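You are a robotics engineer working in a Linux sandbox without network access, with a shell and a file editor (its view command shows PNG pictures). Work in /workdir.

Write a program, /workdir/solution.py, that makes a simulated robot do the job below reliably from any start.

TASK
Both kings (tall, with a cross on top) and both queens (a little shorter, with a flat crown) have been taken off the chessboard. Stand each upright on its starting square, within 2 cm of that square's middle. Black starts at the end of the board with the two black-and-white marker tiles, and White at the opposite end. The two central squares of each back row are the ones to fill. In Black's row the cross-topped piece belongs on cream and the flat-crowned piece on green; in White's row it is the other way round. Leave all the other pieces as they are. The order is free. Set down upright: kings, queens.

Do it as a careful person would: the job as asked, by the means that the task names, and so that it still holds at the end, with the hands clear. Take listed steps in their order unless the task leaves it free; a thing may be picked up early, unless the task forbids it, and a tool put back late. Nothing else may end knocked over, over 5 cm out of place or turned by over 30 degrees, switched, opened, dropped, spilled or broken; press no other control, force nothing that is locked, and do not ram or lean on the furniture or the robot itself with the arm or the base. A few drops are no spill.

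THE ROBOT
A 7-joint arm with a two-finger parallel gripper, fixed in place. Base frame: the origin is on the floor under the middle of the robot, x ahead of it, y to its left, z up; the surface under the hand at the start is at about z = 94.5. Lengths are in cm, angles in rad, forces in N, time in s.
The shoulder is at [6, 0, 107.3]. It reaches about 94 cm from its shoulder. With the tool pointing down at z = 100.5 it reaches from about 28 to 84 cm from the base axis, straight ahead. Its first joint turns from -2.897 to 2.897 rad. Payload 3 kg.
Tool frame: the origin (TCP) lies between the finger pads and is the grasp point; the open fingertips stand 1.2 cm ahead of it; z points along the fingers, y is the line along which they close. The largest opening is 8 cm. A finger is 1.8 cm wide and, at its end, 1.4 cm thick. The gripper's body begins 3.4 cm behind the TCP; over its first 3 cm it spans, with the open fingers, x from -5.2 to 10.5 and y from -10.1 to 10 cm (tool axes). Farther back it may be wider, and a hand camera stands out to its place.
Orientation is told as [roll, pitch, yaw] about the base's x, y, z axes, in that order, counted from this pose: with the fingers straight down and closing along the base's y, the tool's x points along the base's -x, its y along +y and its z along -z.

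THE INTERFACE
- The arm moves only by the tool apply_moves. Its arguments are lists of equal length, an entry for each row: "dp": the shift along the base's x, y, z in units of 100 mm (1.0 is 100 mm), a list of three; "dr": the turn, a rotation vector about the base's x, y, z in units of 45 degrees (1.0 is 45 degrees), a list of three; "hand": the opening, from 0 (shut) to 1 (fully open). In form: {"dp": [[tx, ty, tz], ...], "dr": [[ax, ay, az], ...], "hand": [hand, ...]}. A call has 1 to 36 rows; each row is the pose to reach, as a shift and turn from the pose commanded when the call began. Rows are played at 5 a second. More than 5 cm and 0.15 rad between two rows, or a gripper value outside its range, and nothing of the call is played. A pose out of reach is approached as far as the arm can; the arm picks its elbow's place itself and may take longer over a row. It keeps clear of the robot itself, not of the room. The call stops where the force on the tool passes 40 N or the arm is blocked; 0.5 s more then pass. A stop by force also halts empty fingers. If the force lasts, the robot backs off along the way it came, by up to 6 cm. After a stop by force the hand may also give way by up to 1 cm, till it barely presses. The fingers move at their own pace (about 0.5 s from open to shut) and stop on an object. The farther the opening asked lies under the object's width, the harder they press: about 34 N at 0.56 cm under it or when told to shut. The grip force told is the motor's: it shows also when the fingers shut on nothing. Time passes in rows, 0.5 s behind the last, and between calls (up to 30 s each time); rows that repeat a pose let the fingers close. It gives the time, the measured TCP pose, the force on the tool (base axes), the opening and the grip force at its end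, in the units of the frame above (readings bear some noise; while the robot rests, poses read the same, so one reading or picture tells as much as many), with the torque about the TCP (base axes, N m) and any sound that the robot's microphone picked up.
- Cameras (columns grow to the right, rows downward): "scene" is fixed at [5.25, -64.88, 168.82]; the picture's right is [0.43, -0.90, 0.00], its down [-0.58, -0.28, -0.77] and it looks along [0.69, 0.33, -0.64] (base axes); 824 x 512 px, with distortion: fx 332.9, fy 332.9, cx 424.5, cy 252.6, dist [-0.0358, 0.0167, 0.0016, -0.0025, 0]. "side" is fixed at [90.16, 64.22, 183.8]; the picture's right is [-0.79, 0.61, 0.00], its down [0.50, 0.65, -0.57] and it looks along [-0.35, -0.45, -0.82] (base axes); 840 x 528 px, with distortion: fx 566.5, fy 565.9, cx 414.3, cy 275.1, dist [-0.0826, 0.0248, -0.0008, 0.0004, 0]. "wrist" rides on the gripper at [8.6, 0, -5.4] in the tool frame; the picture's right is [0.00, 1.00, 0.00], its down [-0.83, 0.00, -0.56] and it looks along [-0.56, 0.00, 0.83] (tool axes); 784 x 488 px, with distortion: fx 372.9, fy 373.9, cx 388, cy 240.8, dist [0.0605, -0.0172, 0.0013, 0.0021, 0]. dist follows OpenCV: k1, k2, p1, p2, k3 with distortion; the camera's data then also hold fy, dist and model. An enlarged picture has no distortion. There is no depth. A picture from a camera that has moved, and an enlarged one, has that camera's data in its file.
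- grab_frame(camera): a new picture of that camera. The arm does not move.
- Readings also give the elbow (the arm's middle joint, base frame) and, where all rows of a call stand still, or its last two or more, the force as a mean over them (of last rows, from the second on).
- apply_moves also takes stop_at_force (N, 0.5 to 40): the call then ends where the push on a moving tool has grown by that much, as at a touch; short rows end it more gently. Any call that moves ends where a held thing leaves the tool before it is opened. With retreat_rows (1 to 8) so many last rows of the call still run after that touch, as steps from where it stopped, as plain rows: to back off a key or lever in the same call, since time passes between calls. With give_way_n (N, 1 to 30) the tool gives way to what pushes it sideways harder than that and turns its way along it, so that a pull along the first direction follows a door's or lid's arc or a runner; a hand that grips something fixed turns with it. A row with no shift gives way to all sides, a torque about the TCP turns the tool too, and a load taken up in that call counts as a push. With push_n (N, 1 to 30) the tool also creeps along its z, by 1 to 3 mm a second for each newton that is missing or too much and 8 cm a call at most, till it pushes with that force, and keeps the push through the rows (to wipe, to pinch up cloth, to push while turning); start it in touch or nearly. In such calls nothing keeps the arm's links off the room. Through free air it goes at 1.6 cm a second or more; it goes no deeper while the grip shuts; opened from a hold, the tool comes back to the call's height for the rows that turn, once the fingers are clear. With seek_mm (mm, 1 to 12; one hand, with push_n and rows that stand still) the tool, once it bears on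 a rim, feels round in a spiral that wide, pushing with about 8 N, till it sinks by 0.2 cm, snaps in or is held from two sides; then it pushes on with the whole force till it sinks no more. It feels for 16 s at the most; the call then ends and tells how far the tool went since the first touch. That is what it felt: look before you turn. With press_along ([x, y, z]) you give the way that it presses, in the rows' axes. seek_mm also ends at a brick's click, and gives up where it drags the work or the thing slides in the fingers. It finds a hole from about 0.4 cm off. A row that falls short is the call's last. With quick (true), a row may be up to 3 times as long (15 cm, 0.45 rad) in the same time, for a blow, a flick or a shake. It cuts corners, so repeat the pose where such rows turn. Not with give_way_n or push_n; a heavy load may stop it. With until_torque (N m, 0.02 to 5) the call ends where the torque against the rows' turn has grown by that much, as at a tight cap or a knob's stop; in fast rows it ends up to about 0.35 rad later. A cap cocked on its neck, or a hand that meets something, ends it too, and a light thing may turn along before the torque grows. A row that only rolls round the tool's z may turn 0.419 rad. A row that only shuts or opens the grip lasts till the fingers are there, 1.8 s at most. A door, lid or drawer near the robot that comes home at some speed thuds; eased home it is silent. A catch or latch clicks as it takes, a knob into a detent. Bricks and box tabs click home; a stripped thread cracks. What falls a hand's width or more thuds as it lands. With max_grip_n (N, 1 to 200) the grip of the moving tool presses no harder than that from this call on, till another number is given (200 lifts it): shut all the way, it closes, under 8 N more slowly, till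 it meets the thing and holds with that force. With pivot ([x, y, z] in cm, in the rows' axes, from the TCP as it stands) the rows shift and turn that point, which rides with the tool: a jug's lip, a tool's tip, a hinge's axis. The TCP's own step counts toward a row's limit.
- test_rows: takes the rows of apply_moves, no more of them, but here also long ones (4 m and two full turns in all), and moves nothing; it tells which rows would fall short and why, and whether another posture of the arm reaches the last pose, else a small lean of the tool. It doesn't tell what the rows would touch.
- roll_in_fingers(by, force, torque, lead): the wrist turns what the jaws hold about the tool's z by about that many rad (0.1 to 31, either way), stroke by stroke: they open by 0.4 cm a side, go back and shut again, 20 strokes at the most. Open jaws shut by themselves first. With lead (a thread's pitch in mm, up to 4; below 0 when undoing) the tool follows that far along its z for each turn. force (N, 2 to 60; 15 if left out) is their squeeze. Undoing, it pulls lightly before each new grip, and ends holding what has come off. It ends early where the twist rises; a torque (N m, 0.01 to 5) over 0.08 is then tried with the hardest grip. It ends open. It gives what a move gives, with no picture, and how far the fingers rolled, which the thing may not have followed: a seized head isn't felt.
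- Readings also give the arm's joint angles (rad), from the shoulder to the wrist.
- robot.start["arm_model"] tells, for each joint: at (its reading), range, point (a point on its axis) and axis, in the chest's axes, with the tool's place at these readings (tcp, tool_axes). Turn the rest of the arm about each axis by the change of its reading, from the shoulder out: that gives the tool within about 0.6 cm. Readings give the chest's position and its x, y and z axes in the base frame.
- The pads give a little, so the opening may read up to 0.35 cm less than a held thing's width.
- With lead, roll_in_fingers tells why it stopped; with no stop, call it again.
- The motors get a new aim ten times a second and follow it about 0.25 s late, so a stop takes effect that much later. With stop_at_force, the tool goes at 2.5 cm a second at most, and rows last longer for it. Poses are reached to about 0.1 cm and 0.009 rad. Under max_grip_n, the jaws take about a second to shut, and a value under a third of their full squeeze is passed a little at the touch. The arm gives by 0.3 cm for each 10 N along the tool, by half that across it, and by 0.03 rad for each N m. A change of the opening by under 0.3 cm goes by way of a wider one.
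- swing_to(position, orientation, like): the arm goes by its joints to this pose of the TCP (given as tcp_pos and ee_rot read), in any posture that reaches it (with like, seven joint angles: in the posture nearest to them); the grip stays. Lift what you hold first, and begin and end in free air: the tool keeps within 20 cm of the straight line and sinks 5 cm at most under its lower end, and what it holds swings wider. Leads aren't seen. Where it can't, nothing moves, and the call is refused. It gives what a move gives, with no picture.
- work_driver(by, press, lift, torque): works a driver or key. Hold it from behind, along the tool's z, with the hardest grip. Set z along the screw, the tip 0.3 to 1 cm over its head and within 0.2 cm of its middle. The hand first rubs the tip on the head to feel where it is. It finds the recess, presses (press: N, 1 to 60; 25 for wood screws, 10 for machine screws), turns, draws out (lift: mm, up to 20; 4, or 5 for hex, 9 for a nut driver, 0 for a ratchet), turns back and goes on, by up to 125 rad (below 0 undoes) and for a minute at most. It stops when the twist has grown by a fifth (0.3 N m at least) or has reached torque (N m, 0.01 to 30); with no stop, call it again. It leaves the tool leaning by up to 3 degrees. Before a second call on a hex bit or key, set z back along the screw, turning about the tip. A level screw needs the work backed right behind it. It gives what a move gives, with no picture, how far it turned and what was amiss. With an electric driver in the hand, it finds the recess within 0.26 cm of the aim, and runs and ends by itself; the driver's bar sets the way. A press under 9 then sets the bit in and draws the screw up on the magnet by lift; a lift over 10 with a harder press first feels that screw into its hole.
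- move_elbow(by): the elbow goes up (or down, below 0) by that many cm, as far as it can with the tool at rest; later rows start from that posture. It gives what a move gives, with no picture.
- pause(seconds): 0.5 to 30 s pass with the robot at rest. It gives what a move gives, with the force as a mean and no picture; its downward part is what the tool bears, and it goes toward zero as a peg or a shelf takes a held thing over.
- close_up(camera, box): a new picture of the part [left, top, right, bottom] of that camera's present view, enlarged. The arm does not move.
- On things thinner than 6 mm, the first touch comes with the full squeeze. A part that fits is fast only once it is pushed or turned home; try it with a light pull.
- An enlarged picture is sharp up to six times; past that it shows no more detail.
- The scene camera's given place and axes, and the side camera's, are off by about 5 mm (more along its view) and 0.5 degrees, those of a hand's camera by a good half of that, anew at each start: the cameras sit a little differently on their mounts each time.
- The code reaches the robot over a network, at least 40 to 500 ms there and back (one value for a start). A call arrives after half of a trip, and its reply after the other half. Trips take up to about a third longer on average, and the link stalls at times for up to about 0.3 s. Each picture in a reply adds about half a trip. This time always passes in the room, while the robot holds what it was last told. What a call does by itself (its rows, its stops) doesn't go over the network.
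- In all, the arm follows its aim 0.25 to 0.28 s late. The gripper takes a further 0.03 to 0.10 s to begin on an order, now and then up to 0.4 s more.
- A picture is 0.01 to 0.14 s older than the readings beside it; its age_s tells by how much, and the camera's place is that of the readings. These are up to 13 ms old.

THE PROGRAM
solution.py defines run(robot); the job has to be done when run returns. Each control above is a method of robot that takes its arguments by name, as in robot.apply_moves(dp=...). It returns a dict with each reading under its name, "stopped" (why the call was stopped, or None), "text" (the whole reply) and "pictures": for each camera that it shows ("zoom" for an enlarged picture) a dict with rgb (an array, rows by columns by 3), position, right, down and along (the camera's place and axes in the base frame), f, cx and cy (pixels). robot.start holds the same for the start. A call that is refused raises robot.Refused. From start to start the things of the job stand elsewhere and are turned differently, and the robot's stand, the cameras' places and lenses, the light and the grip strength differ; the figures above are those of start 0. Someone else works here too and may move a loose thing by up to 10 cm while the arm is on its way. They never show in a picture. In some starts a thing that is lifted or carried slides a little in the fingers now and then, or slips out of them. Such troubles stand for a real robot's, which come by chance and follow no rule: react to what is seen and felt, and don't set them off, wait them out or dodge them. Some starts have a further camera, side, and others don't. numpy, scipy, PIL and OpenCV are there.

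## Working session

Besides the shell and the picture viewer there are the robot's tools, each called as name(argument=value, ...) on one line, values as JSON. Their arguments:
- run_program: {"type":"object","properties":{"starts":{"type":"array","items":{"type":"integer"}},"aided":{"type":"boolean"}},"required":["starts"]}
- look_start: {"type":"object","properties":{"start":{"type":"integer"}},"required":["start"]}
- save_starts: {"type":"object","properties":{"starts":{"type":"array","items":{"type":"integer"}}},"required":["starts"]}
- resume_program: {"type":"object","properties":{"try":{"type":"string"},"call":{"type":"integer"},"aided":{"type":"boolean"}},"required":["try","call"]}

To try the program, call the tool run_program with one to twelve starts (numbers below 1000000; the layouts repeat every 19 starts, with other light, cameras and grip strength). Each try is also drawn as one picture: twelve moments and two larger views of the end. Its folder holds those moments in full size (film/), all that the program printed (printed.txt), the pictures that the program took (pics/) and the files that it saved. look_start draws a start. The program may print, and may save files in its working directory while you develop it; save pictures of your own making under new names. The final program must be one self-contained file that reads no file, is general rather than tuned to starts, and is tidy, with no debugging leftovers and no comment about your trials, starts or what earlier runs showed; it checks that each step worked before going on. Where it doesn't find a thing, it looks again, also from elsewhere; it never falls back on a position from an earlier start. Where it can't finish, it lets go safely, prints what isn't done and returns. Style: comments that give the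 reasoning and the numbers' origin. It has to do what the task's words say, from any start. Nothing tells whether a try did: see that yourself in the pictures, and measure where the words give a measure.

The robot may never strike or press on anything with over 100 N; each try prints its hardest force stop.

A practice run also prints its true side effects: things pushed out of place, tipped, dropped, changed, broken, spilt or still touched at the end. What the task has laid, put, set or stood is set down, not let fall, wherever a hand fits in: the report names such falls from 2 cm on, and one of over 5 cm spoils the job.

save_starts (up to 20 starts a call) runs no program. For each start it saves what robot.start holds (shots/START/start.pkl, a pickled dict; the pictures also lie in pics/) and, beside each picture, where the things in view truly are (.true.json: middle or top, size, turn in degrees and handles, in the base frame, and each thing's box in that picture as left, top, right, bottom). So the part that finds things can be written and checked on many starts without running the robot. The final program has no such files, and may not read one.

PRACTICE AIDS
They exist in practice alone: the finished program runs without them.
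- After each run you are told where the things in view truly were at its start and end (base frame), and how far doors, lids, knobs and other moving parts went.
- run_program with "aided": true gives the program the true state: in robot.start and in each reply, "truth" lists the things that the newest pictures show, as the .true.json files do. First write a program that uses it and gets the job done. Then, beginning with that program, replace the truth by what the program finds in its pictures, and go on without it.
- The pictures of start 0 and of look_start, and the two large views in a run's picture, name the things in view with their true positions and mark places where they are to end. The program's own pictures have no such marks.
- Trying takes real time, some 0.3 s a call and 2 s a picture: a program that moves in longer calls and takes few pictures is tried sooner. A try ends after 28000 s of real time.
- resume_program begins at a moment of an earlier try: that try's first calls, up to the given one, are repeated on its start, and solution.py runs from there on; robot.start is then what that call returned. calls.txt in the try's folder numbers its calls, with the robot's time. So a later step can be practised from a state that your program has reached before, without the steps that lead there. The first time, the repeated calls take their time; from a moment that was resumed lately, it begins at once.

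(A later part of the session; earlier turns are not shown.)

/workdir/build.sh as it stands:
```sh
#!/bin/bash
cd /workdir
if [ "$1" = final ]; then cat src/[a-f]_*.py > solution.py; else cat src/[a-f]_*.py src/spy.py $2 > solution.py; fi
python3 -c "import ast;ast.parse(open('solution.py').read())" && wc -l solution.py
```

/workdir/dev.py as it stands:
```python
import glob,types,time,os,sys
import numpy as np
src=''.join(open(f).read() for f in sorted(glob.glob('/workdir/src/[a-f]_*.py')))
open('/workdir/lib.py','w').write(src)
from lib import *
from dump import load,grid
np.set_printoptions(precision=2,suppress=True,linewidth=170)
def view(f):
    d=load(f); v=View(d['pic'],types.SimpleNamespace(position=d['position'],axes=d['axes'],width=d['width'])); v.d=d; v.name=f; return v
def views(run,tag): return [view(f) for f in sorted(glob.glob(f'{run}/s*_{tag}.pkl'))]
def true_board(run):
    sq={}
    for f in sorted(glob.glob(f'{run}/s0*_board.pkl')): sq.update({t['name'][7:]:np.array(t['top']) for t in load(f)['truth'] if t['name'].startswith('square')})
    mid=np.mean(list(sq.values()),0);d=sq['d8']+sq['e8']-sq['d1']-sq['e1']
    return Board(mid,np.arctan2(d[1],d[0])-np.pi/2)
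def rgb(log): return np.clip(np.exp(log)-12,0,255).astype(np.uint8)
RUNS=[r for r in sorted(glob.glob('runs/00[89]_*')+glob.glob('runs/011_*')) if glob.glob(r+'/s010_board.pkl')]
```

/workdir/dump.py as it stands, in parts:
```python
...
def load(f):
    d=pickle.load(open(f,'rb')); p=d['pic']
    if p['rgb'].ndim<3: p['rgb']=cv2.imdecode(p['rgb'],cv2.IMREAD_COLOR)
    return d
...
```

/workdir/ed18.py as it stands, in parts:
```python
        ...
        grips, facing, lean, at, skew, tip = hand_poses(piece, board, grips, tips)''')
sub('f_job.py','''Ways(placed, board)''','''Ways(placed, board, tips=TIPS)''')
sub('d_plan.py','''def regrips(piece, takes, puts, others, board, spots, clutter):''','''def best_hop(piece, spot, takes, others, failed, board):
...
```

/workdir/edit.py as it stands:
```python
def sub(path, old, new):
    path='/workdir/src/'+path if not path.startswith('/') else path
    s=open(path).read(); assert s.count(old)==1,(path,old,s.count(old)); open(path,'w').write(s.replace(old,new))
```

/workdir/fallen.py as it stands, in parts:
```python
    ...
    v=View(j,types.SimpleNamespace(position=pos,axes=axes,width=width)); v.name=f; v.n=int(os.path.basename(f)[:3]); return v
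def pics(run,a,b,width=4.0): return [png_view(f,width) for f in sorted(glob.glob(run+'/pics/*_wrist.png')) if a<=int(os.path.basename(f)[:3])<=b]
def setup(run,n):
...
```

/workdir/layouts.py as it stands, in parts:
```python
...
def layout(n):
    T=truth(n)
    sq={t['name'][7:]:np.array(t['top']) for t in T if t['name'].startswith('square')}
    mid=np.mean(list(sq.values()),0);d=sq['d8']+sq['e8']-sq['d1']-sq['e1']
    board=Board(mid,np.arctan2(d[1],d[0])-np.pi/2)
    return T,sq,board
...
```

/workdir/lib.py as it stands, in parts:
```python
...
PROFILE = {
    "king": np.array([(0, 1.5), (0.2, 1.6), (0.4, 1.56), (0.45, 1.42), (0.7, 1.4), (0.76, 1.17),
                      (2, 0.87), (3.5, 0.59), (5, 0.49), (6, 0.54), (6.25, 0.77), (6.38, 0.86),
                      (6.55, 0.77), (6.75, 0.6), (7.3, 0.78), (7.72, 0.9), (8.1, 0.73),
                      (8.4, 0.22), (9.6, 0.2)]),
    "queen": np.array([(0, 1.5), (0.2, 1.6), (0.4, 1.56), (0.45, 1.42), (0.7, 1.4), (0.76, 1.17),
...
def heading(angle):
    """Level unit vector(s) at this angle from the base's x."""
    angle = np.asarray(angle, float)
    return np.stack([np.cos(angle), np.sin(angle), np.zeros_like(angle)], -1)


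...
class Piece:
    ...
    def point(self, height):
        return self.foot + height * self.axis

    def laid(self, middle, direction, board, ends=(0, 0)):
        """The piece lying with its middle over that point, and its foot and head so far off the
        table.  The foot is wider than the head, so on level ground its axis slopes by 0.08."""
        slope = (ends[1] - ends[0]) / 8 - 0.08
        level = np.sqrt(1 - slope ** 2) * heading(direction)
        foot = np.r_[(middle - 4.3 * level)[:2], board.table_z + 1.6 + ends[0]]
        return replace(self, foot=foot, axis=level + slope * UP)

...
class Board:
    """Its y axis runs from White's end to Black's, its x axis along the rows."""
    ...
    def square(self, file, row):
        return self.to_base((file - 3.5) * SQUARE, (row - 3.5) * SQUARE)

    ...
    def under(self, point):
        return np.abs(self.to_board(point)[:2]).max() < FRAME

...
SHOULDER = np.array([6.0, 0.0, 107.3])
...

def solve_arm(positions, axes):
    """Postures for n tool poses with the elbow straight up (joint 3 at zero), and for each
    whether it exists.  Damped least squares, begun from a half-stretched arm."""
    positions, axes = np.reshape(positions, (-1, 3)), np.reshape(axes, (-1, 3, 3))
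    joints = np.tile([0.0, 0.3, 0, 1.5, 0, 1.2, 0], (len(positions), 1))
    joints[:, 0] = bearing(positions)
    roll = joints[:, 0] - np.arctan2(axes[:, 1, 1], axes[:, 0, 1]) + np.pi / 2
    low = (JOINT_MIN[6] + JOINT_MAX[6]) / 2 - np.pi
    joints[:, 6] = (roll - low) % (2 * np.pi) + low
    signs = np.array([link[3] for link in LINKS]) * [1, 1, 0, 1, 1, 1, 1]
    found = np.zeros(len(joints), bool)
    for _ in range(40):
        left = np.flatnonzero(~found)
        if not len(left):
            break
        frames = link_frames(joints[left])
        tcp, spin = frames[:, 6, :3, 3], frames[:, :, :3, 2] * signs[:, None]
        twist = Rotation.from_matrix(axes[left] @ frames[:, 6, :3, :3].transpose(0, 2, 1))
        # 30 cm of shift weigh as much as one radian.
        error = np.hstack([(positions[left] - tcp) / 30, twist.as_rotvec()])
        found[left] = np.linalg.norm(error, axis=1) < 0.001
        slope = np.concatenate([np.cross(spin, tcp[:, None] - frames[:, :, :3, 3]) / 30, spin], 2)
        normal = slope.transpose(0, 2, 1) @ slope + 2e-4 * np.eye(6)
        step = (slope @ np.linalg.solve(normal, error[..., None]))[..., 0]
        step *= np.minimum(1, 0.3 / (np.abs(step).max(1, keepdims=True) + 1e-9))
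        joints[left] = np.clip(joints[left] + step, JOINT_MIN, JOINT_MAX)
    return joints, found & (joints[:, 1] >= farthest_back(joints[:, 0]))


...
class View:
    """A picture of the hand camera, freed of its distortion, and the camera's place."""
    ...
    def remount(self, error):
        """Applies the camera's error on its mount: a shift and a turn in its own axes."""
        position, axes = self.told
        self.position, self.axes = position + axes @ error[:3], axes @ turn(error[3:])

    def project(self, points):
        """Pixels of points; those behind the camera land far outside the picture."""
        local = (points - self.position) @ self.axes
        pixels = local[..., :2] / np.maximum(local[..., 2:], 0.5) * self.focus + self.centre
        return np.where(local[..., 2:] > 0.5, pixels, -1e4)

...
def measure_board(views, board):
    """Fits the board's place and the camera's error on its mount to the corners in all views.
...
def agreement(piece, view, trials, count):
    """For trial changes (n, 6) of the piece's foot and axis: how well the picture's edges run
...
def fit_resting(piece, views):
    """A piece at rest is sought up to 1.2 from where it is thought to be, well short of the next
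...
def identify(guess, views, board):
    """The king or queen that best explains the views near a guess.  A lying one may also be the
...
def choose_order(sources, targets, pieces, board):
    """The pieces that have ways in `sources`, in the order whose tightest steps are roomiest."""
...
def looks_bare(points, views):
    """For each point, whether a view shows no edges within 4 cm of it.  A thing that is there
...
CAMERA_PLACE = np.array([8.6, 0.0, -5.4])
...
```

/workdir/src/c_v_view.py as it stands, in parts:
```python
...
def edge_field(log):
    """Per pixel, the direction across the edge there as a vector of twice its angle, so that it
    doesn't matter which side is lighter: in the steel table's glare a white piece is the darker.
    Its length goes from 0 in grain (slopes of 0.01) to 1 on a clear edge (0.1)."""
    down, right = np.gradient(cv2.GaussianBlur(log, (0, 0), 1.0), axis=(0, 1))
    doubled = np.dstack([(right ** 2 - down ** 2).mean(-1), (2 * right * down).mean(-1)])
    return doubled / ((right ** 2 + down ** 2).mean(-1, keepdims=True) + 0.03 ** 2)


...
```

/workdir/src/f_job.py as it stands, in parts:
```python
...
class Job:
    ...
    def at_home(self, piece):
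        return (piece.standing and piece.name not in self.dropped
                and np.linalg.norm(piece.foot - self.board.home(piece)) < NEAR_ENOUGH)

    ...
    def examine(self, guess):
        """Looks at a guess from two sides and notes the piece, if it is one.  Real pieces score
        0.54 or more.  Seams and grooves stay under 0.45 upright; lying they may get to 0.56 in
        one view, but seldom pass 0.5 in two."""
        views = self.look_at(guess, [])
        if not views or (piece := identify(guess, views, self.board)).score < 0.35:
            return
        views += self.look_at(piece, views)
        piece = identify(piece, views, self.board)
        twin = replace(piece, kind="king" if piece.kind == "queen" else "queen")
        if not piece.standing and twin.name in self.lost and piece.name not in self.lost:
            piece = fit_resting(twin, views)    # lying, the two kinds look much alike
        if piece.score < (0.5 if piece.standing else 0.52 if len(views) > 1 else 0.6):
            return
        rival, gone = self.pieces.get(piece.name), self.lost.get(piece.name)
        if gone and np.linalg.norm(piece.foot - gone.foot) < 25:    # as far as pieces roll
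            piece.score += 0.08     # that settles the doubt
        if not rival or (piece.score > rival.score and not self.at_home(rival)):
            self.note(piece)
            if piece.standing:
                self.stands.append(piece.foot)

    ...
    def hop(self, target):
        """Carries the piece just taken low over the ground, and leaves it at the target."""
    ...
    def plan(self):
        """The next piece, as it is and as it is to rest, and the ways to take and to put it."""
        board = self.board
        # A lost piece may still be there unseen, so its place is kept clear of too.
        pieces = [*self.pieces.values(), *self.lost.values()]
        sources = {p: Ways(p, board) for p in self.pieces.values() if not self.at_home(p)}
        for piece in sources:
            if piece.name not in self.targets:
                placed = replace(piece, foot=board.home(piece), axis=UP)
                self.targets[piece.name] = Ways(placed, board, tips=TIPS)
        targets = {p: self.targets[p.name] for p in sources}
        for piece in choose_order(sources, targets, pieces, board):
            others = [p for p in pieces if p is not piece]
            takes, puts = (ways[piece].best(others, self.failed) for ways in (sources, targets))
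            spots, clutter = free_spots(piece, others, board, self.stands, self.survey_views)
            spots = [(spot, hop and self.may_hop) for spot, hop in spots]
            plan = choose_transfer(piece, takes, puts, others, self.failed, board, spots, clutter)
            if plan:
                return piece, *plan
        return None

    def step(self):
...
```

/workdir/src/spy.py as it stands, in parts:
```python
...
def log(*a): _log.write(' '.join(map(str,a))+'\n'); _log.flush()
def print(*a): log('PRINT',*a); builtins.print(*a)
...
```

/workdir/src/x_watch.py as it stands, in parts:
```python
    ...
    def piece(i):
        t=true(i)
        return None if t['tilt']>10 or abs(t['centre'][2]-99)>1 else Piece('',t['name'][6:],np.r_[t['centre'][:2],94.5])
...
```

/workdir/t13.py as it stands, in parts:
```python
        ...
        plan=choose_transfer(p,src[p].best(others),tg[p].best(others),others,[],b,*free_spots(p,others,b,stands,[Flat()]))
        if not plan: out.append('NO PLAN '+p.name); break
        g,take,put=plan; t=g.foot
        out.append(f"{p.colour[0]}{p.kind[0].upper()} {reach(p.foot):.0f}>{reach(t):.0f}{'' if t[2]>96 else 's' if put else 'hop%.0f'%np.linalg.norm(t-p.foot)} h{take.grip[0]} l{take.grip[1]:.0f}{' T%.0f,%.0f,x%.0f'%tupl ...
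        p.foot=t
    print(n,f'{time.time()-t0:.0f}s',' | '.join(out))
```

View /tmp/m.png

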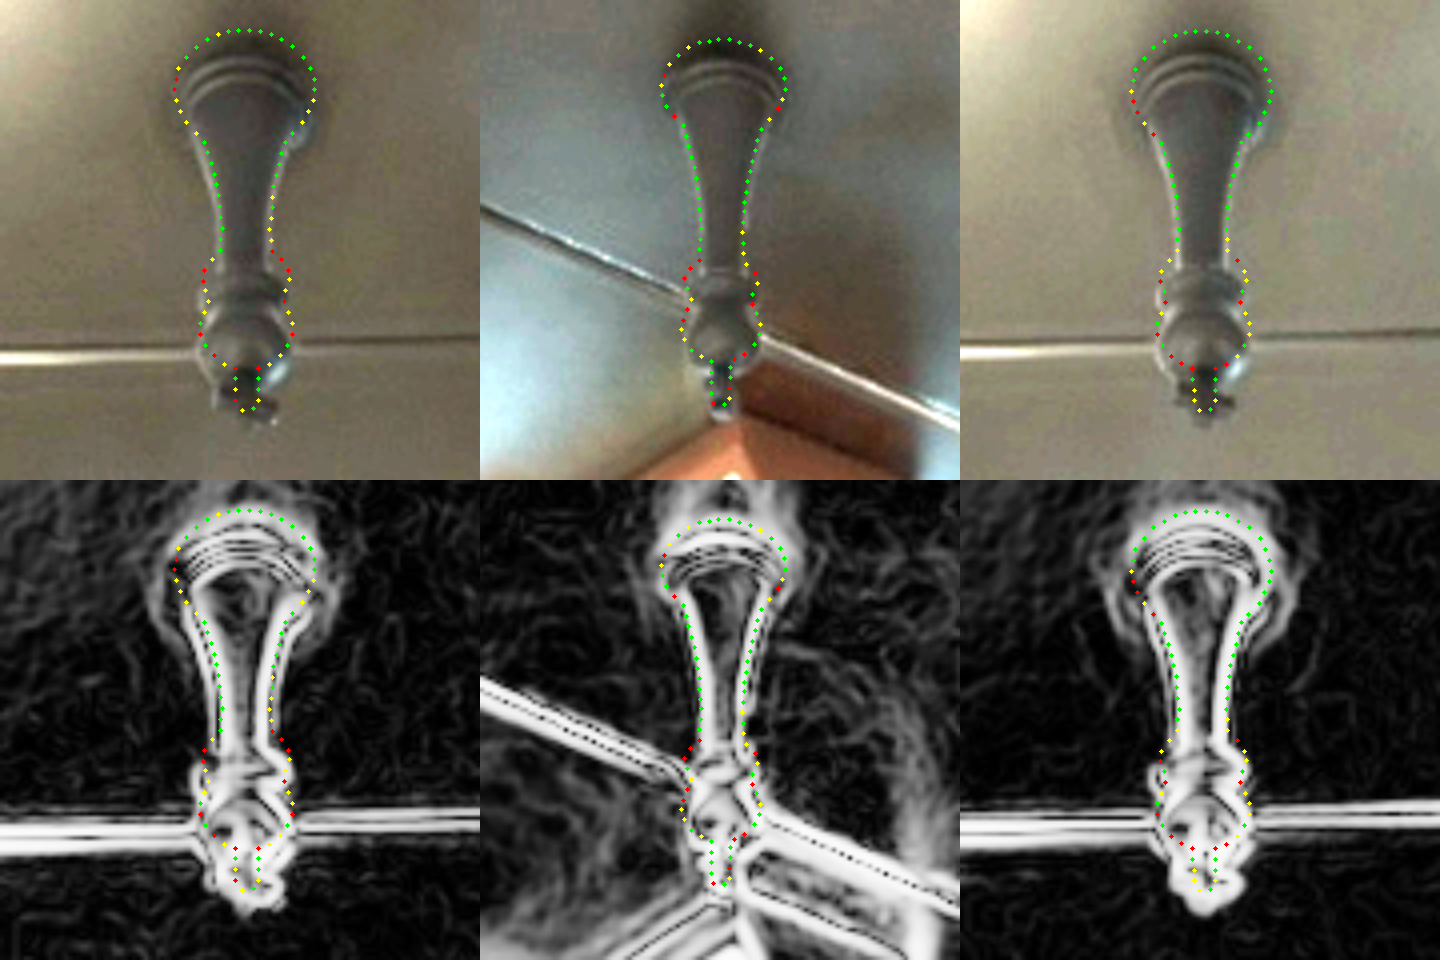

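```bash
cd /workdir && cat layouts.py | head -30; cat dump.py | head -12; for d in runs/0[2-5]*; do [ -f $d/log.txt ] && echo -n "$(basename $d):$(grep -c 'examine s' $d/log.txt) "; done
```

```text
from dev import *
import json,pickle
def truth(n):
    T={}
    for f in glob.glob(f'shots/{n}/pics/*.true.json'):
        d=json.load(open(f)); d=d if isinstance(d,list) else d.get('things',d)
        for t in d: T[t['name'],tuple(t.get('centre',t.get('top',[])))]=t
    return list(T.values())
def layout(n):
    T=truth(n)
    sq={t['name'][7:]:np.array(t['top']) for t in T if t['name'].startswith('square')}
    mid=np.mean(list(sq.values()),0);d=sq['d8']+sq['e8']-sq['d1']-sq['e1']
    board=Board(mid,np.arctan2(d[1],d[0])-np.pi/2)
    return T,sq,board
if __name__=='__main__':
  occ=set()
  for run in RUNS[:6]:
    b=true_board(run); o=set()
    for f in glob.glob(run+'/s0*_board.pkl'):
        for t in load(f)['truth']:
            if t['name'].startswith('chess') and 'centre' in t and t['name'] not in('chess king','chess queen') and 'board' not in t['name']:
                l=b.to_board(np.array(t['centre']))[:2]/SQUARE+3.5; o.add(tuple(np.rint(l).astype(int).tolist()))
    print(run,len(o),sorted(o))
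  for n in range(19):
    T,sq,b=layout(n)
    P=[t for t in T if t['name'] in('chess king','chess queen')]
    print(n,len(sq),np.round(b.middle,1),round(np.degrees(b.yaw)),[(t['name'][6],*np.round([reach(np.array(t['centre'])),np.degrees(bearing(np.array(t['centre'])))]).astype(int).tolist()) for t in P], sorted({t['name'] for t in T if not t['name'].startswith(('square','chess'))}))
import sys,pickle,cv2,glob,numpy as np,os
def load(f):
    d=pickle.load(open(f,'rb')); p=d['pic']
    if p['rgb'].ndim<3: p['rgb']=cv2.imdecode(p['rgb'],cv2.IMREAD_COLOR)
    return d
def grid(ims,cols,out,w=None,labels=None):
    H=max(i.shape[0] for i in ims);W=max(i.shape[1] for i in ims)
    rows=(len(ims)+cols-1)//cols
    S=np.zeros((rows*H,cols*W,3),np.uint8)
    for k,i in enumerate(ims):
        r,c=divmod(k,cols);S[r*H:r*H+i.shape[0],c*W:c*W+i.shape[1]]=i if i.ndim==3 else i[...,None]
        if labels: cv2.putText(S,labels[k],(c*W+5,r*H+20),0,0.6,(255,255,0),2)
020_start1:0 021_start20:0 022_start20:0 023_start2:0 024_start3:0 025_start20:0 026_start11:4 026_start12:4 026_start20:4 026_start34:96 026_start6:4 026_start8:4 027_start10:0 027_start34:0 027_start7:0 027_start9:0 028_start14:6 028_start15:9 028_start16:113 028_start17:8 028_start18:6 028_start5:22 029_start14:10 029_start16:11 029_start17:8 029_start5:30 030_start1:6 030_start10:6 030_start16:6 030_start3:8 032_start310:4 033_start6:0 034_start310:0 035_start2:0 038_start1905:0 038_start3:0 039_start0:4 039_start11:4 039_start15:4 039_start4:4 040_start1902:6 041_start1905:201 043_start14:11 043_start2:7 043_start5:15 043_start9:10 044_start2014:4 044_start2015:4 044_start2016:4 044_start2017:4 044_start2018:4 044_start2019:5 044_start2020:4 044_start2021:79 044_start2022:4 044_start2023:4 046_start0:4 046_start11:4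 046_start4:4 047_start0:4 047_start11:4 047_start13:4 050_start163336:79 050_start96070:4 
```

```bash
cd /workdir && cat > bench.py <<'E'
"""cases for the close-look benchmark"""
from layouts import *
import re,lib
NAMES=[('black','king'),('black','queen'),('white','king'),('white','queen')]
def royals(n):
    T,sq,b=layout(n%19)
    P=[t for t in T if t['name'] in('chess king','chess queen')]
    assert len(P)==4
    return b,[Piece(c,k,np.array([*t['centre'][:2],94.5])) for (c,k),t in zip(NAMES,P)]
def pngview(f):
    j=json.load(open(f[:-3]+'json')); j['rgb']=cv2.imread(f)[...,::-1]
    cam=np.array([j[k] for k in('right','down','along')]).T
    rel=np.array([[0,1,0],[-0.829,0,-0.559],[-0.559,0,0.829]]).T
    axes=cam@rel.T
    v=View(j,types.SimpleNamespace(position=np.array(j['position'])-axes@CAMERA_PLACE,axes=axes,width=8.0)); v.name=f
    return v
def anyview(f,mount):
    v=view(f) if f.endswith('pkl') else pngview(f); v.remount(mount); return v
if __name__=='__main__':
    cases=[]
    for run in sorted(glob.glob('runs/03[167]_*')+glob.glob('runs/04[489]_*')+glob.glob('runs/050_*')+glob.glob('runs/02[68]_*')):
        n=int(run.split('start')[1]); b,R=royals(n)
        fs=sorted(glob.glob(run+'/s*.pkl')) or sorted(glob.glob(run+'/pics/*_wrist.png'))[1:]
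        if len(fs)<23: print(run,'few'); continue
        V=[anyview(f,np.zeros(6)) for f in fs[:23]]
        fitted=measure_board(V[:15],b)
        if not fitted: print(run,'no board'); continue
        board,mount=fitted; k=0
        for i in range(15,23,2):
            for v in V[i:i+2]: v.remount(mount)
            aim=lambda p:sum(np.linalg.norm(v.project(p.point(4.6))-v.centre) for v in V[i:i+2])
            p=min(R,key=aim)
            if aim(p)<60: cases.append(dict(run=run,files=fs[i:i+2],mount=mount,board=vars(board),true=vars(replace(p,foot=np.r_[p.foot[:2],board.table_z])),survey=fs[:15])); k+=1
        print(run[5:],k,end='; ',flush=True)
    pickle.dump(cases,open('pos.pkl','wb')); print(len(cases))
E
time python3 bench.py
```

```text
026_start11 4; 026_start12 4; 026_start20 4; 026_start34 4; 026_start6 4; 026_start8 4; 028_start14 2; 028_start15 2; 028_start16 2; 028_start17 2; 028_start18 2; 028_start5 2; 031_start304 4; 031_start305 4; 031_start306 4; 031_start307 4; 031_start308 4; 031_start309 4; 031_start310 4; 031_start311 4; 031_start312 4; 031_start313 4; 036_start314 4; 036_start315 4; 036_start316 4; 036_start317 4; 036_start318 4; 036_start319 4; 036_start320 4; 036_start321 4; 036_start322 4; 036_start608 4; 037_start1901 4; 037_start1902 4; 037_start1904 4; 037_start1905 4; 037_start1907 4; 037_start1908 4; 037_start1911 4; 037_start1913 4; 037_start1915 4; 037_start1918 4; 044_start2014 4; 044_start2015 4; 044_start2016 4; 044_start2017 4; 044_start2018 4; 044_start2019 4; 044_start2020 4; 044_start2021 4; 044_start2022 4; 044_start2023 4; 048_start2024 4; 048_start2025 4; 048_start2026 4; 048_start2027 4; 048_start2028 4; 048_start2029 4; 048_start2030 4; 048_start2031 4; 048_start2032 4; 048_start2033 4; 049_start107281 4; 049_start118492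 4; 049_start129703 4; 049_start140914 4; 049_start152125 4; 049_start163336 4; 049_start40015 4; 049_start51226 4; 049_start62437 4; 049_start73648 4; 049_start84859 4; 049_start96070 4; 050_start163336 4; 050_start96070 4; 292
real	2m29.943s
user	2m30.863s
sys	0m7.121s
```

```bash
cd /workdir && cat > variants.py <<'E'
import numpy as np,cv2
def make(pre=1.0,post=0.0,floor=0.03):
    def f(log):
        down,right=np.gradient(cv2.GaussianBlur(log,(0,0),pre),axis=(0,1))
        t=np.dstack([(right**2-down**2).mean(-1),(2*right*down).mean(-1),(right**2+down**2).mean(-1)])
        if post: t=cv2.GaussianBlur(t,(0,0),post)
        return t[...,:2]/(t[...,2:]+floor**2)
    return f
VAR={'now':make(),'p.7+.8':make(.7,.8),'p.7+1':make(.7,1.0),'p1+1':make(1,1),'p1f.02':make(1,0,.02),'p.8+.8f.02':make(.8,.8,.02),'p.6+.8f.025':make(.6,.8,.025),'p1+.7f.02':make(1,.7,.02)}
E
cat > t39.py <<'E'
from bench import *
from variants import VAR
cases=pickle.load(open('pos.pkl','rb')); res={k:[] for k in VAR}
for c in cases:
    V=[anyview(f,c['mount']) for f in c['files']]; t=Piece(**c['true']); b=Board(**c['board'])
    for k,f in VAR.items():
        for v in V: v.edges=f(v.log)
        g=replace(t,foot=t.foot+[0.2,-0.15,0])
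        a=fit_resting(g,V); o=fit_resting(replace(g,kind='king' if t.kind=='queen' else 'queen'),V); s=fit_resting(g,V[:1])
        res[k].append((a.score,a.score-o.score,np.linalg.norm(a.foot-t.foot),s.score,np.linalg.norm(s.foot-t.foot),t.colour=='black'))
pickle.dump(res,open('posres.pkl','wb'))
for k,r in res.items():
    r=np.array(r); P=lambda x,q:np.percentile(x,q)
    print(f'{k:12s} score',P(r[:,0],[0,1,3,10,50]),'margin',P(r[:,1],[0,1,3,10,50]),'err',P(r[:,2],[50,97,100]),'one',P(r[:,3],[0,1,3]),P(r[:,4],[50,97,100]))
r=np.array(res['now'])
for i in np.argsort(r[:,0])[:12]: print(cases[i]['run'],cases[i]['true']['colour'],cases[i]['true']['kind'],np.array([res[k][i][0] for k in VAR]),np.array([res[k][i][2] for k in VAR]))
E
time python3 t39.py
```

```text
now          score [0.39 0.58 0.63 0.71 0.82] margin [0.02 0.07 0.13 0.16 0.25] err [0.07 0.17 0.26] one [0.43 0.54 0.6 ] [0.1  0.26 0.55]
p.7+.8       score [0.48 0.61 0.64 0.72 0.81] margin [0.06 0.08 0.1  0.14 0.24] err [0.07 0.16 0.27] one [0.46 0.58 0.62] [0.1  0.25 0.41]
p.7+1        score [0.49 0.59 0.63 0.71 0.81] margin [0.05 0.07 0.08 0.12 0.23] err [0.07 0.17 0.27] one [0.46 0.57 0.61] [0.1  0.26 0.32]
p1+1         score [0.46 0.57 0.62 0.71 0.8 ] margin [0.05 0.07 0.08 0.12 0.23] err [0.07 0.18 0.27] one [0.45 0.53 0.59] [0.1  0.25 0.44]
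p1f.02       score [0.44 0.63 0.68 0.75 0.84] margin [0.01 0.07 0.12 0.16 0.26] err [0.07 0.18 0.26] one [0.48 0.59 0.66] [0.1  0.25 0.66]
p.8+.8f.02   score [0.51 0.64 0.69 0.75 0.84] margin [0.06 0.08 0.09 0.14 0.25] err [0.07 0.17 0.27] one [0.49 0.62 0.66] [0.1  0.26 0.44]
p.6+.8f.025  score [0.51 0.63 0.67 0.74 0.82] margin [0.06 0.08 0.1  0.14 0.24] err [0.07 0.17 0.27] one [0.48 0.61 0.64] [0.1  0.25 0.29]
p1+.7f.02    score [0.49 0.65 0.68 0.75 0.84] margin [0.05 0.07 0.1  0.14 0.25] err [0.07 0.17 0.27] one [0.5  0.61 0.65] [0.1  0.26 0.46]
runs/050_start163336 black king [0.39 0.48 0.49 0.46 0.44 0.51 0.51 0.49] [0.12 0.04 0.02 0.05 0.13 0.03 0.06 0.03]
runs/049_start163336 black king [0.42 0.51 0.52 0.48 0.46 0.55 0.54 0.52] [0.06 0.08 0.11 0.15 0.07 0.08 0.08 0.08]
runs/044_start2016 black king [0.58 0.58 0.58 0.57 0.62 0.61 0.6  0.61] [0.26 0.15 0.17 0.21 0.25 0.17 0.16 0.17]
runs/044_start2021 white queen [0.58 0.61 0.61 0.6  0.66 0.69 0.65 0.68] [0.09 0.09 0.09 0.09 0.09 0.09 0.09 0.09]
runs/048_start2029 white king [0.6  0.61 0.6  0.57 0.66 0.66 0.64 0.65] [0.03 0.03 0.02 0.02 0.04 0.02 0.03 0.02]
runs/031_start306 black king [0.6  0.63 0.62 0.61 0.64 0.66 0.65 0.65] [0.15 0.11 0.11 0.14 0.17 0.13 0.07 0.14]
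runs/037_start1902 black king [0.61 0.62 0.62 0.61 0.65 0.64 0.64 0.65] [0.09 0.05 0.05 0.05 0.08 0.04 0.06 0.04]
runs/026_start34 white king [0.62 0.63 0.62 0.6  0.67 0.68 0.66 0.67] [0.14 0.13 0.13 0.14 0.14 0.14 0.13 0.14]
runs/048_start2032 black queen [0.62 0.68 0.69 0.68 0.68 0.73 0.7  0.73] [0.04 0.05 0.04 0.04 0.03 0.04 0.04 0.03]
runs/036_start319 white king [0.63 0.64 0.63 0.6  0.68 0.68 0.68 0.67] [0.18 0.16 0.15 0.16 0.18 0.16 0.16 0.16]
runs/049_start51226 black king [0.63 0.64 0.63 0.62 0.67 0.67 0.66 0.66] [0.1  0.1  0.09 0.07 0.1  0.09 0.1  0.07]
runs/026_start34 white queen [0.64 0.69 0.69 0.65 0.7  0.74 0.73 0.73] [0.24 0.21 0.2  0.21 0.26 0.21 0.21 0.23]
real	8m7.121s
user	7m51.301s
sys	0m18.663s
```

```bash
cd /workdir && cat > t40.py <<'E'
from bench import *
cases=[]
for run in sorted(glob.glob('runs/02[689]_*')+glob.glob('runs/030_*')+glob.glob('runs/04[0134]_*')+glob.glob('runs/050_*')):
    L=re.findall(r'examine s(\d+) \[([^\]]*)\] (lying)? ?([\d.]+) ->(.*)',open(run+'/log.txt').read())
    fs=sorted(glob.glob(run+'/s*.pkl'))
    for i,(n,pos,ly,sc,res) in enumerate(L):
        n=int(n); end=min(n+2,int(L[i+1][0]) if i+1<len(L) else n+2)
        F=[f for f in fs[n:end] if 'examine' in f]
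        if not F or (i<4 and not ly and res): continue
        d=load(F[0]); pos=np.array(eval(pos))
        cases.append(dict(run=run,files=F,mount=d['mount'],board=d['board'],pos=pos,lying=bool(ly),scan=float(sc),res=res.strip(),truth=[t for t in d['truth'] if t['name'] in('chess king','chess queen')]))
pickle.dump(cases,open('neg.pkl','wb'))
print(len(cases),[(ly,k,sum(c['lying']==ly and len(c['files'])==k for c in cases),sum(c['lying']==ly and len(c['files'])==k and bool(c['res']) for c in cases)) for ly in (0,1) for k in (1,2)])
from variants import VAR
K=['now','p.7+.8','p.8+.8f.02','p.6+.8f.025']
rows=[]
for c in cases:
    if c['lying']: continue
    V=[anyview(f,c['mount']) for f in c['files']]; b=Board(**c['board']); r=[]
    for k in K:
        for v in V: v.edges=VAR[k](v.log)
        a=identify(Piece('','king',c['pos']),V[:1],b); r.append(a.score); r.append(identify(a,V,b).score if len(V)>1 else np.nan)
    rows.append((c,np.array(r)))
rows.sort(key=lambda x:-np.nan_to_num(x[1][1]))
for c,r in rows[:26]: print(c['run'][5:],c['pos'],c['scan'],r,c['res'][:25])
print('single only',np.max([r[::2] for c,r in rows if len(c['files'])==1],0),len(rows))
E
time python3 t40.py
```

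```text
564 [(0, 1, 126, 0), (0, 2, 70, 14), (1, 1, 68, 3), (1, 2, 300, 63)]
029_start5 [ 55.3 -58.2  94.5] 0.82 [0.9  0.89 0.9  0.9  0.92 0.91 0.91 0.91] black queen [55.7, -57.8,
030_start10 [61.9 -7.5 94.5] 0.58 [0.92 0.88 0.9  0.86 0.92 0.88 0.91 0.87] white king [62.2, -7.0, 9
029_start14 [75.7 -2.7 94.5] 0.73 [0.85 0.86 0.83 0.84 0.84 0.86 0.83 0.84] black king [76.0, -2.4, 9
030_start16 [67.6 -6.  94.5] 0.79 [0.89 0.85 0.86 0.83 0.88 0.85 0.87 0.84] black king [67.9, -5.7, 9
030_start3 [66.4  4.2 94.6] 0.61 [0.87 0.85 0.85 0.83 0.86 0.86 0.86 0.84] white king [66.6, 4.5, 94
030_start10 [48.1 -6.  94.5] 0.7 [0.93 0.83 0.93 0.84 0.94 0.87 0.94 0.86] white queen [48.3, -5.8, 
030_start1 [41.5 -4.8 94.5] 0.76 [0.91 0.83 0.91 0.84 0.93 0.87 0.92 0.85] white queen [41.9, -4.4, 
044_start2021 [56.8 16.2 94.5] 0.66 [0.83 0.77 0.81 0.75 0.83 0.77 0.82 0.76] black king [57.0, 15.9, 9
030_start3 [ 35.2 -15.   94.5] 0.79 [0.67 0.77 0.69 0.8  0.74 0.83 0.73 0.82] white queen [35.4, -14.8,
030_start16 [ 44.8 -19.2  94.5] 0.58 [0.65 0.72 0.67 0.74 0.73 0.79 0.71 0.76] white queen [44.9, -19.1,
043_start9 [ 48.7 -15.6  94.5] 0.57 [0.62 0.69 0.62 0.7  0.66 0.73 0.65 0.72] white king [49.0, -15.3, 
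030_start1 [32.5 -6.3 94.4] 0.7 [0.74 0.68 0.77 0.73 0.81 0.78 0.8  0.76] white queen [32.9, -6.4, 
026_start34 [76.6 17.1 94.5] 0.61 [0.59 0.62 0.64 0.67 0.7  0.73 0.68 0.71] 
026_start34 [68.5 11.7 94.5] 0.63 [0.58 0.58 0.58 0.6  0.63 0.64 0.62 0.64] white king [68.6, 12.0, 9
026_start34 [75.7 16.2 94.5] 0.55 [0.55 0.57 0.59 0.63 0.65 0.69 0.64 0.66] 
050_start163336 [91.6 -3.3 94.5] 0.44 [0.49 0.57 0.51 0.6  0.54 0.62 0.53 0.62] 
026_start34 [78.7 17.1 94.5] 0.52 [0.41 0.53 0.42 0.54 0.45 0.59 0.44 0.57] 
026_start34 [78.7 17.4 94.5] 0.51 [0.38 0.52 0.39 0.54 0.41 0.57 0.41 0.55] white queen [78.9, 17.2, 
050_start163336 [91.6 -3.3 94.5] 0.57 [0.49 0.52 0.54 0.57 0.57 0.58 0.56 0.59] 
026_start34 [78.7 17.1 94.5] 0.49 [0.37 0.51 0.38 0.52 0.41 0.56 0.4  0.55] 
026_start34 [78.7 17.1 94.5] 0.51 [0.35 0.49 0.36 0.5  0.38 0.54 0.38 0.53] 
050_start163336 [91.6 -3.3 94.5] 0.54 [0.53 0.42 0.56 0.52 0.59 0.55 0.58 0.55] 
050_start163336 [91.9 -3.3 94.5] 0.57 [0.49 0.39 0.48 0.48 0.52 0.51 0.49 0.51] 
026_start34 [75.7 16.5 94.5] 0.32 [0.4  0.3  0.42 0.31 0.46 0.34 0.45 0.32] 
026_start34 [75.7 16.5 94.5] 0.3 [0.4  0.29 0.41 0.31 0.45 0.34 0.43 0.33] 
026_start34 [75.4 16.5 94.5] 0.31 [0.4  0.28 0.41 0.3  0.44 0.32 0.43 0.31] 
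single only [0.36 0.39 0.42 0.41] 196
real	2m2.311s
user	1m55.661s
sys	0m7.879s
```

```bash
cd /workdir && cat >> variants.py <<'E'
VAR['p.8+.8f.025']=make(.8,.8,.025)
E
cat > t41.py <<'E'
from bench import *
from variants import VAR
cases=pickle.load(open('neg.pkl','rb'))
K=['now','p.7+.8','p.8+.8f.025']
part=int(sys.argv[1]); out=[]
L=[c for c in cases if c['lying'] and len(c['files'])==2]
L=[c for i,c in enumerate(L) if c['res'] or i%3==0]
for c in L[part::2]:
    V=[anyview(f,c['mount']) for f in c['files']]; b=Board(**c['board'])
    # the direction of the guess isn't logged: take the best one in the first view
    best=None
    for a in np.radians(np.arange(0,360,10)):
        p=Piece('','king',c['pos'],np.r_[np.cos(a),np.sin(a),-0.08]); p=p.laid(p.point(4.3),a,b)
        tr=np.array([[x,y,0,0,0,0] for x in np.arange(-.6,.7,.2) for y in np.arange(-.6,.7,.2)])
        s=agreement(p,V[0],tr,60)[0].max()
        if best is None or s>best[0]: best=s,p
    first=identify(identify(best[1],V[:1],b),V,b); r=[]
    for k in K:
        for v in V: v.edges=VAR[k](v.log)
        r+=[fit_resting(first,V[:1]).score,fit_resting(first,V).score,fit_resting(replace(first,kind='king' if first.kind=='queen' else 'queen'),V).score]
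    d=min([np.linalg.norm(np.array(t['centre'])-first.point(4.5)) for t in c['truth'] if t['tilt']>40],default=99)
    out.append((c['run'],c['pos'],c['res'],d,np.array(r)))
    pickle.dump(out,open(f'ly{part}.pkl','wb'))
E
(OMP_NUM_THREADS=1 python3 t41.py 0 > /tmp/l0.txt 2>&1 &) ; sleep 3; OMP_NUM_THREADS=1 timeout 570 python3 t41.py 1; cat /tmp/l0.txt
```

```text
(no output)
```

```bash
cd /workdir && sleep 20; pgrep -f t41.py; cat > t42.py <<'E'
import pickle,numpy as np
np.set_printoptions(precision=2,suppress=True,linewidth=170)
o=pickle.load(open('ly0.pkl','rb'))+pickle.load(open('ly1.pkl','rb')); print(len(o))
pos=[x for x in o if x[3]<2.5 and x[2]]; neg=[x for x in o if x[3]>6 and not ('2021' in x[0] and x[2]) and not ('2019' in x[0])]
for name,S in (('pos',pos),('neg',neg)):
    R=np.array([x[4] for x in S]); print(name,len(S))
    for q in ([0,5,25,50] if name=='pos' else [50,90,97,100]): print(q,np.percentile(R,q,axis=0))
for x in sorted(neg,key=lambda x:-x[4][1])[:8]: print(x[0][5:],x[1],x[2][:30],x[4])
print()
for x in sorted(pos,key=lambda x:x[4][1])[:8]: print(x[0][5:],x[1],x[2][:30],x[4])
E
python3 t42.py
```

```text
11512
70
pos 35
0 [0.63 0.61 0.49 0.64 0.6  0.5  0.68 0.62 0.53]
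5 [0.67 0.67 0.52 0.67 0.66 0.54 0.69 0.68 0.56]
25 [0.8  0.77 0.58 0.78 0.75 0.58 0.79 0.76 0.59]
50 [0.84 0.83 0.6  0.82 0.81 0.61 0.83 0.82 0.62]
neg 34
50 [0.48 0.4  0.38 0.49 0.43 0.4  0.51 0.43 0.42]
90 [0.55 0.48 0.43 0.57 0.49 0.46 0.58 0.51 0.48]
97 [0.59 0.5  0.45 0.6  0.5  0.48 0.63 0.52 0.5 ]
100 [0.6  0.54 0.5  0.61 0.54 0.5  0.63 0.58 0.54]
026_start34 [40.8 31.3 96.1]  [0.59 0.54 0.5  0.59 0.54 0.5  0.62 0.58 0.54]
028_start16 [67.1 24.9 96.1]  [0.55 0.5  0.45 0.56 0.5  0.48 0.57 0.51 0.49]
026_start34 [43.6 30.5 96.1]  [0.48 0.49 0.45 0.52 0.5  0.47 0.54 0.52 0.5 ]
028_start16 [66.5 12.7 96.1]  [0.52 0.48 0.43 0.48 0.5  0.45 0.55 0.52 0.47]
028_start16 [20.4 84.3 96.1]  [0.48 0.47 0.43 0.47 0.47 0.43 0.51 0.51 0.47]
028_start16 [17.7 76.5 96.1]  [0.58 0.46 0.43 0.6  0.48 0.46 0.63 0.5  0.48]
028_start16 [67.4 15.3 96.1]  [0.5  0.44 0.43 0.51 0.46 0.44 0.52 0.47 0.44]
028_start16 [67.4 15.2 96.1]  [0.5  0.44 0.42 0.51 0.46 0.43 0.52 0.47 0.44]

041_start1905 [ 59.1 -45.6  96.1] black king [58.9, -45.6, 96.1] [0.66 0.61 0.5  0.66 0.6  0.52 0.68 0.62 0.54]
030_start3 [69.4 -6.  96.2] black queen [69.5, -5.7, 96.2] [0.63 0.62 0.49 0.64 0.64 0.5  0.68 0.67 0.53]
040_start1902 [82.2 11.9 96.1] black king [82.1, 11.9, 96.1]  [0.69 0.69 0.57 0.68 0.67 0.58 0.69 0.68 0.59]
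040_start1902 [ 77.1 -13.1  96.1] black king [77.0, -12.8, 96.1] [0.89 0.69 0.59 0.86 0.67 0.59 0.88 0.7  0.61]
029_start5 [ 33.8 -27.2  96.1] black king [33.9, -27.3, 96.1] [0.86 0.7  0.6  0.85 0.69 0.6  0.87 0.71 0.62]
026_start34 [ 88.7 -19.2  96.1] white queen [88.7, -19.4, 96.1 [0.67 0.72 0.53 0.7  0.74 0.56 0.71 0.75 0.57]
028_start15 [71.8 28.2 96.1] black king [71.3, 27.8, 96.1]  [0.8  0.72 0.58 0.78 0.72 0.62 0.8  0.72 0.64]
028_start18 [88.9 11.3 96.1] black king [89.0, 11.5, 96.1]  [0.7  0.76 0.67 0.69 0.74 0.68 0.7  0.76 0.7 ]
```

```bash
cd /workdir && pkill -f t41.py; cat > t43.py <<'E'
from bench import *
from variants import VAR
cases=pickle.load(open('pos.pkl','rb')); K=['now','p.7+.8','p.8+.8f.025']
seen=set(); R=[]; S=[]
for c in cases:
    if c['run'] in seen or c['run'][5:8] not in sys.argv[1:]: continue
    seen.add(c['run']); b=Board(**c['board'])
    V=[anyview(f,c['mount']) for f in c['survey']]
    radii=np.arange(36,73,4)[:,None]
    spots=SHOULDER+radii[...,None]*heading(np.linspace(-1,1,30)); spots[...,2]=b.table_z
    _,P=royals(int(c['run'].split('start')[1]))
    r=[];s=[]
    for k in K:
        for v in V: v.edges=VAR[k](v.log)
        r.append(looks_bare(spots,V[:12]).sum())
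        s.append(max(fit_resting(Piece('',kind,b.square(f,row)),[v]).score for v in V[12:] for kind in PROFILE for f in (3,4) for row in (0,7)))
    R.append(r); S.append(s)
R=np.array(R);S=np.array(S)
print(len(R),'bare',R.mean(0),'worst ratio',(R/R[:,:1]).min(0),'empty squares',S.mean(0),S.max(0))
E
(OMP_NUM_THREADS=1 python3 t43.py 031 036 037 > /tmp/a.txt 2>&1 &); OMP_NUM_THREADS=1 timeout 560 python3 t43.py 044 048 049; sleep 5; cat /tmp/a.txt
```

```text
32 bare [126.25 124.31 123.09] worst ratio [1.   0.96 0.95] empty squares [0.29 0.31 0.32] [0.42 0.43 0.43]
30 bare [126.17 124.03 122.67] worst ratio [1.   0.95 0.93] empty squares [0.3  0.31 0.32] [0.41 0.42 0.44]
```

```bash
cd /workdir && cat edit.py; cat > ed19.py <<'E'
from edit import sub
sub('c_v_view.py','''    Its length goes from 0 in grain (slopes of 0.01) to 1 on a clear edge (0.1)."""
    down, right = np.gradient(cv2.GaussianBlur(log, (0, 0), 1.0), axis=(0, 1))
    doubled = np.dstack([(right ** 2 - down ** 2).mean(-1), (2 * right * down).mean(-1)])
    return doubled / ((right ** 2 + down ** 2).mean(-1, keepdims=True) + 0.03 ** 2)
''','''    Its length goes from 0 in grain (slopes of 0.01) to 1 on a clear edge (0.1).  Slopes are pooled
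    over a pixel or so, since on a dark table a black piece's edge is just a thin bright line."""
    down, right = np.gradient(cv2.GaussianBlur(log, (0, 0), 0.7), axis=(0, 1))
    products = right ** 2 - down ** 2, 2 * right * down, right ** 2 + down ** 2
    pooled = cv2.GaussianBlur(np.dstack([p.mean(-1) for p in products]), (0, 0), 0.8)
    return pooled[..., :2] / (pooled[..., 2:] + 0.03 ** 2)
''')
sub('f_job.py','''        """Looks at a guess from two sides and notes the piece, if it is one.  Real pieces score
        0.54 or more.  Seams and grooves stay under 0.45 upright; lying they may get to 0.56 in
        one view, but seldom pass 0.5 in two."""''','''        """Looks at a guess from two sides and notes the piece, if it is one.  Real pieces score
        0.6 or more, and 0.48 when black on dark.  Taken for a standing piece, seams and grooves
        get to 0.42 in one view and 0.31 in two; for a lying one, to 0.6 and seldom over 0.5."""''')
sub('f_job.py','''        if piece.score < (0.5 if piece.standing else 0.52 if len(views) > 1 else 0.6):
            return
''','''        if piece.score < (0.42 if piece.standing else 0.52) + 0.08 * (len(views) < 2):
            return
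''')
sub('f_job.py','''        if not rival or (piece.score > rival.score and not self.at_home(rival)):
''','''        better = rival and (not piece.doubtful, piece.score) > (not rival.doubtful, rival.score)
        if not rival or (better and not self.at_home(rival)):
''')
E
python3 ed19.py && (OMP_NUM_THREADS=1 python3 t13.py 0 1 2 3 4 5 6 7 8 9 > /tmp/a.txt 2>&1 &) ; sleep 5; OMP_NUM_THREADS=1 python3 t13.py 10 11 12 13 14 15 16 17 18 > /tmp/b.txt; sleep 25; cat /tmp/a.txt /tmp/b.txt
```

```text
def sub(path, old, new):
    path='/workdir/src/'+path if not path.startswith('/') else path
    s=open(path).read(); assert s.count(old)==1,(path,old,s.count(old)); open(path,'w').write(s.replace(old,new))
0 9s wQ 48>60 h6.8 l0 1.6/1.5 | wK 38>63 h6.7 l0 1.6/1.5 | bK 59>78 h6.7 l0 T12,5,x0 1.6/0.3 | bQ 80>72hop9 h6.8 l-20 1.4/1.4 | bQ 72>75 h6.8 l0 T3,0,x2 1.6/1.2
1 11s wQ 28>36hop9 h6.8 l10 1.5/1.5 | wQ 36>53 h6.8 l0 1.6/1.5 | wK 62>56 h6.7 l0 1.6/1.5 | bQ 73>70 h6.8 l0 1.6/1.5 | bK 90>72hop18 h6.7 l40 1.1/1.1 | bK 72>72 h6.7 l0 1.6/0.5
2 9s wQ 58>43 h6.8 l0 1.6/1.5 | wK 57>46 h6.7 l0 1.6/1.5 | bQ 87>72hop15 h6.8 l25 1.3/1.3 | bQ 72>58 h6.8 l0 1.6/1.5 | bK 94>72hop22 h6.7 l55 0.7/0.7 | bK 72>61 h6.7 l0 1.6/0.4
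3 9s wQ 33>46 h6.8 l0 1.6/1.5 | wK 60>49 h6.7 l0 1.6/1.5 | bQ 64>62 h6.8 l0 1.6/1.5 | bK 70>65 h6.7 l0 1.6/0.5
4 11s wQ 33>64 h6.8 l0 1.6/1.5 | bK 84>72hop13 h6.7 l30 1.0/1.0 | wK 38>68 h6.7 l0 1.6/1.5 | bK 72>77 h6.7 l0 T12,5,x3 1.6/0.4 | bQ 88>72hop16 h6.8 l30 1.2/1.2 | bQ 72>73 h6.8 l0 1.6/1.2
5 12s wQ 37>62 h6.8 l0 1.6/1.5 | wK 41>66 h6.7 l0 1.6/1.5 | bQ 83>72hop12 h6.8 l25 1.2/1.2 | bQ 72>73 h6.8 l0 1.6/1.4 | bK 82>72hop10 h6.7 l-20 1.4/1.4 | bK 72>77 h6.7 l0 T6,0,x2 1.6/0.2
6 17s wQ 49>53 h6.8 l0 1.6/1.5 | bK 80>68hop12 h6.7 l20 1.3/1.3 | wK 77>72hop6 h6.7 l10 1.4/1.4 | wK 72>57 h6.7 l0 1.6/1.5 | bQ 86>72hop19 h6.8 l25 1.2/1.2 | bQ 72>64 h6.8 l0 1.6/1.5 | bK 68>67 h6.7 l0 1.6/0.4
7 12s wQ 25>44hop21 h6.8 l-20 1.2/1.2 | wQ 44>52 h6.8 l0 1.6/1.5 | wK 35>55 h6.7 l0 1.6/1.5 | bQ 69>69 h6.8 l0 1.6/1.5 | bK 91>72hop20 h6.7 l45 1.1/1.1 | bK 72>72 h6.7 l0 1.6/0.5
8 13s wQ 52>53 h6.8 l0 1.6/1.5 | wK 70>57 h6.7 l0 1.6/1.5 | bK 82>72hop10 h6.7 l-20 1.4/1.4 | bK 72>69 h6.7 l0 1.6/0.3 | bQ 89>72hop17 h6.8 l35 1.1/1.1 | bQ 72>66 h6.8 l0 1.6/1.3
9 12s wQ 53>46 h6.8 l0 1.5/1.5 | bQ 47>60 h6.8 l0 1.6/1.5 | wK 50>50 h6.7 l0 1.6/1.5 | bK 86>72hop14 h6.7 l25 1.3/1.3 | bK 72>63 h6.7 l0 1.6/0.3
10 9s wQ 43>47 h6.8 l0 1.6/1.5 | wK 56>51 h6.7 l0 1.6/1.5 | bQ 73>61 h6.8 l0 1.6/1.5 | bK 69>64 h6.7 l0 1.6/0.3
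11 9s wQ 48>67 h6.8 l0 1.6/1.5 | bK 72>82 h6.7 l25 0.6/-0.9 | bQ 76>68hop9 h6.8 l-10 1.5/1.5 | bQ 68>79 h6.8 l0 T12,5,x8 1.6/1.0 | wK 78>72hop6 h6.7 l-10 1.5/1.5 | wK 72>71 h6.7 l0 1.6/1.5
12 10s wQ 32>53 h6.8 l0 1.6/1.5 | wK 52>57 h6.7 l0 1.6/1.5 | bK 86>72hop14 h6.7 l30 1.2/1.2 | bK 72>73 h6.7 l0 1.6/0.5 | bQ 69>70 h6.8 l0 1.6/1.3
13 10s wQ 46>71 h6.8 l0 1.6/1.5 | wK 69>75 h6.7 l0 T3,0,x-3 1.6/1.4 | bK 92>72hop21 h6.7 l55 0.9/0.9 | bK 72>87 h7.2 l35 0.5/-1.8 | bQ 48>84 h6.8 l30 1.3/-0.3
14 12s wQ 36>48 h6.8 l0 1.6/1.5 | wK 63>52 h6.7 l0 1.6/1.5 | bK 76>72hop6 h6.7 l-10 1.5/1.5 | bK 72>65 h6.7 l0 1.6/0.3 | bQ 85>72hop13 h6.8 l25 1.3/1.3 | bQ 72>62 h6.8 l0 1.6/1.3
15 11s bQ 67>73 h6.8 l0 1.5/1.4 | bK 71>69 h6.7 l0 1.6/0.4 | wQ 88>72hop19 h6.8 l35 1.1/1.1 | wQ 72>79 h6.8 l0 T9,2,x6 1.6/1.0 | wK 70>75 h6.7 l0 T3,0,x3 1.6/1.2
16 10s wQ 43>42 h6.8 l0 1.6/1.5 | wK 56>46 h6.7 l0 1.6/1.5 | bK 62>60 h6.7 l0 1.6/0.5 | bQ 74>68hop6 h6.8 l-10 1.5/1.5 | bQ 68>58 h6.8 l0 1.6/1.3
17 13s wQ 44>52 h6.8 l0 1.6/1.5 | wK 52>55 h6.7 l0 1.6/1.5 | bK 84>72hop12 h6.7 l25 1.2/1.2 | bK 72>68 h6.7 l0 1.6/0.3 | bQ 80>72hop8 h6.8 l-20 1.4/1.4 | bQ 72>65 h6.8 l0 1.6/1.3
18 11s wQ 36>63 h6.8 l0 1.6/1.5 | wK 64>66 h6.7 l0 1.6/1.5 | bK 85>81 h6.7 l-20 1.3/-0.7 | bQ 90>72hop18 h6.8 l35 1.2/1.2 | bQ 72>79 h6.8 l0 T12,5,x6 1.6/1.1
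```

```bash
cd /workdir && cat > ed20.py <<'E'
from edit import sub
sub('f_job.py','''        for piece in choose_order(sources, targets, pieces, board):
            others = [p for p in pieces if p is not piece]
''','''        waiting = None
        for piece in choose_order(sources, targets, pieces, board):
            others = [p for p in pieces if p is not piece]
''')
sub('f_job.py','''            if plan:
                return piece, *plan
        return None
''','''            if not plan:
                continue
            # A piece that would have to be lifted over others for its new grip lets those of the
            # other colour go first, if they are easy to take.  That may clear the way for a hop.
            goal, take, put = plan
            if piece.standing and put and not board.under(goal.foot):
                waiting = waiting or (piece, *plan)
            elif not waiting or (piece.colour != waiting[0].colour and take.worth > 1):
                return piece, *plan
        return waiting
''')
E
python3 ed20.py && ./build.sh dev
```

```text
1612 solution.py
```

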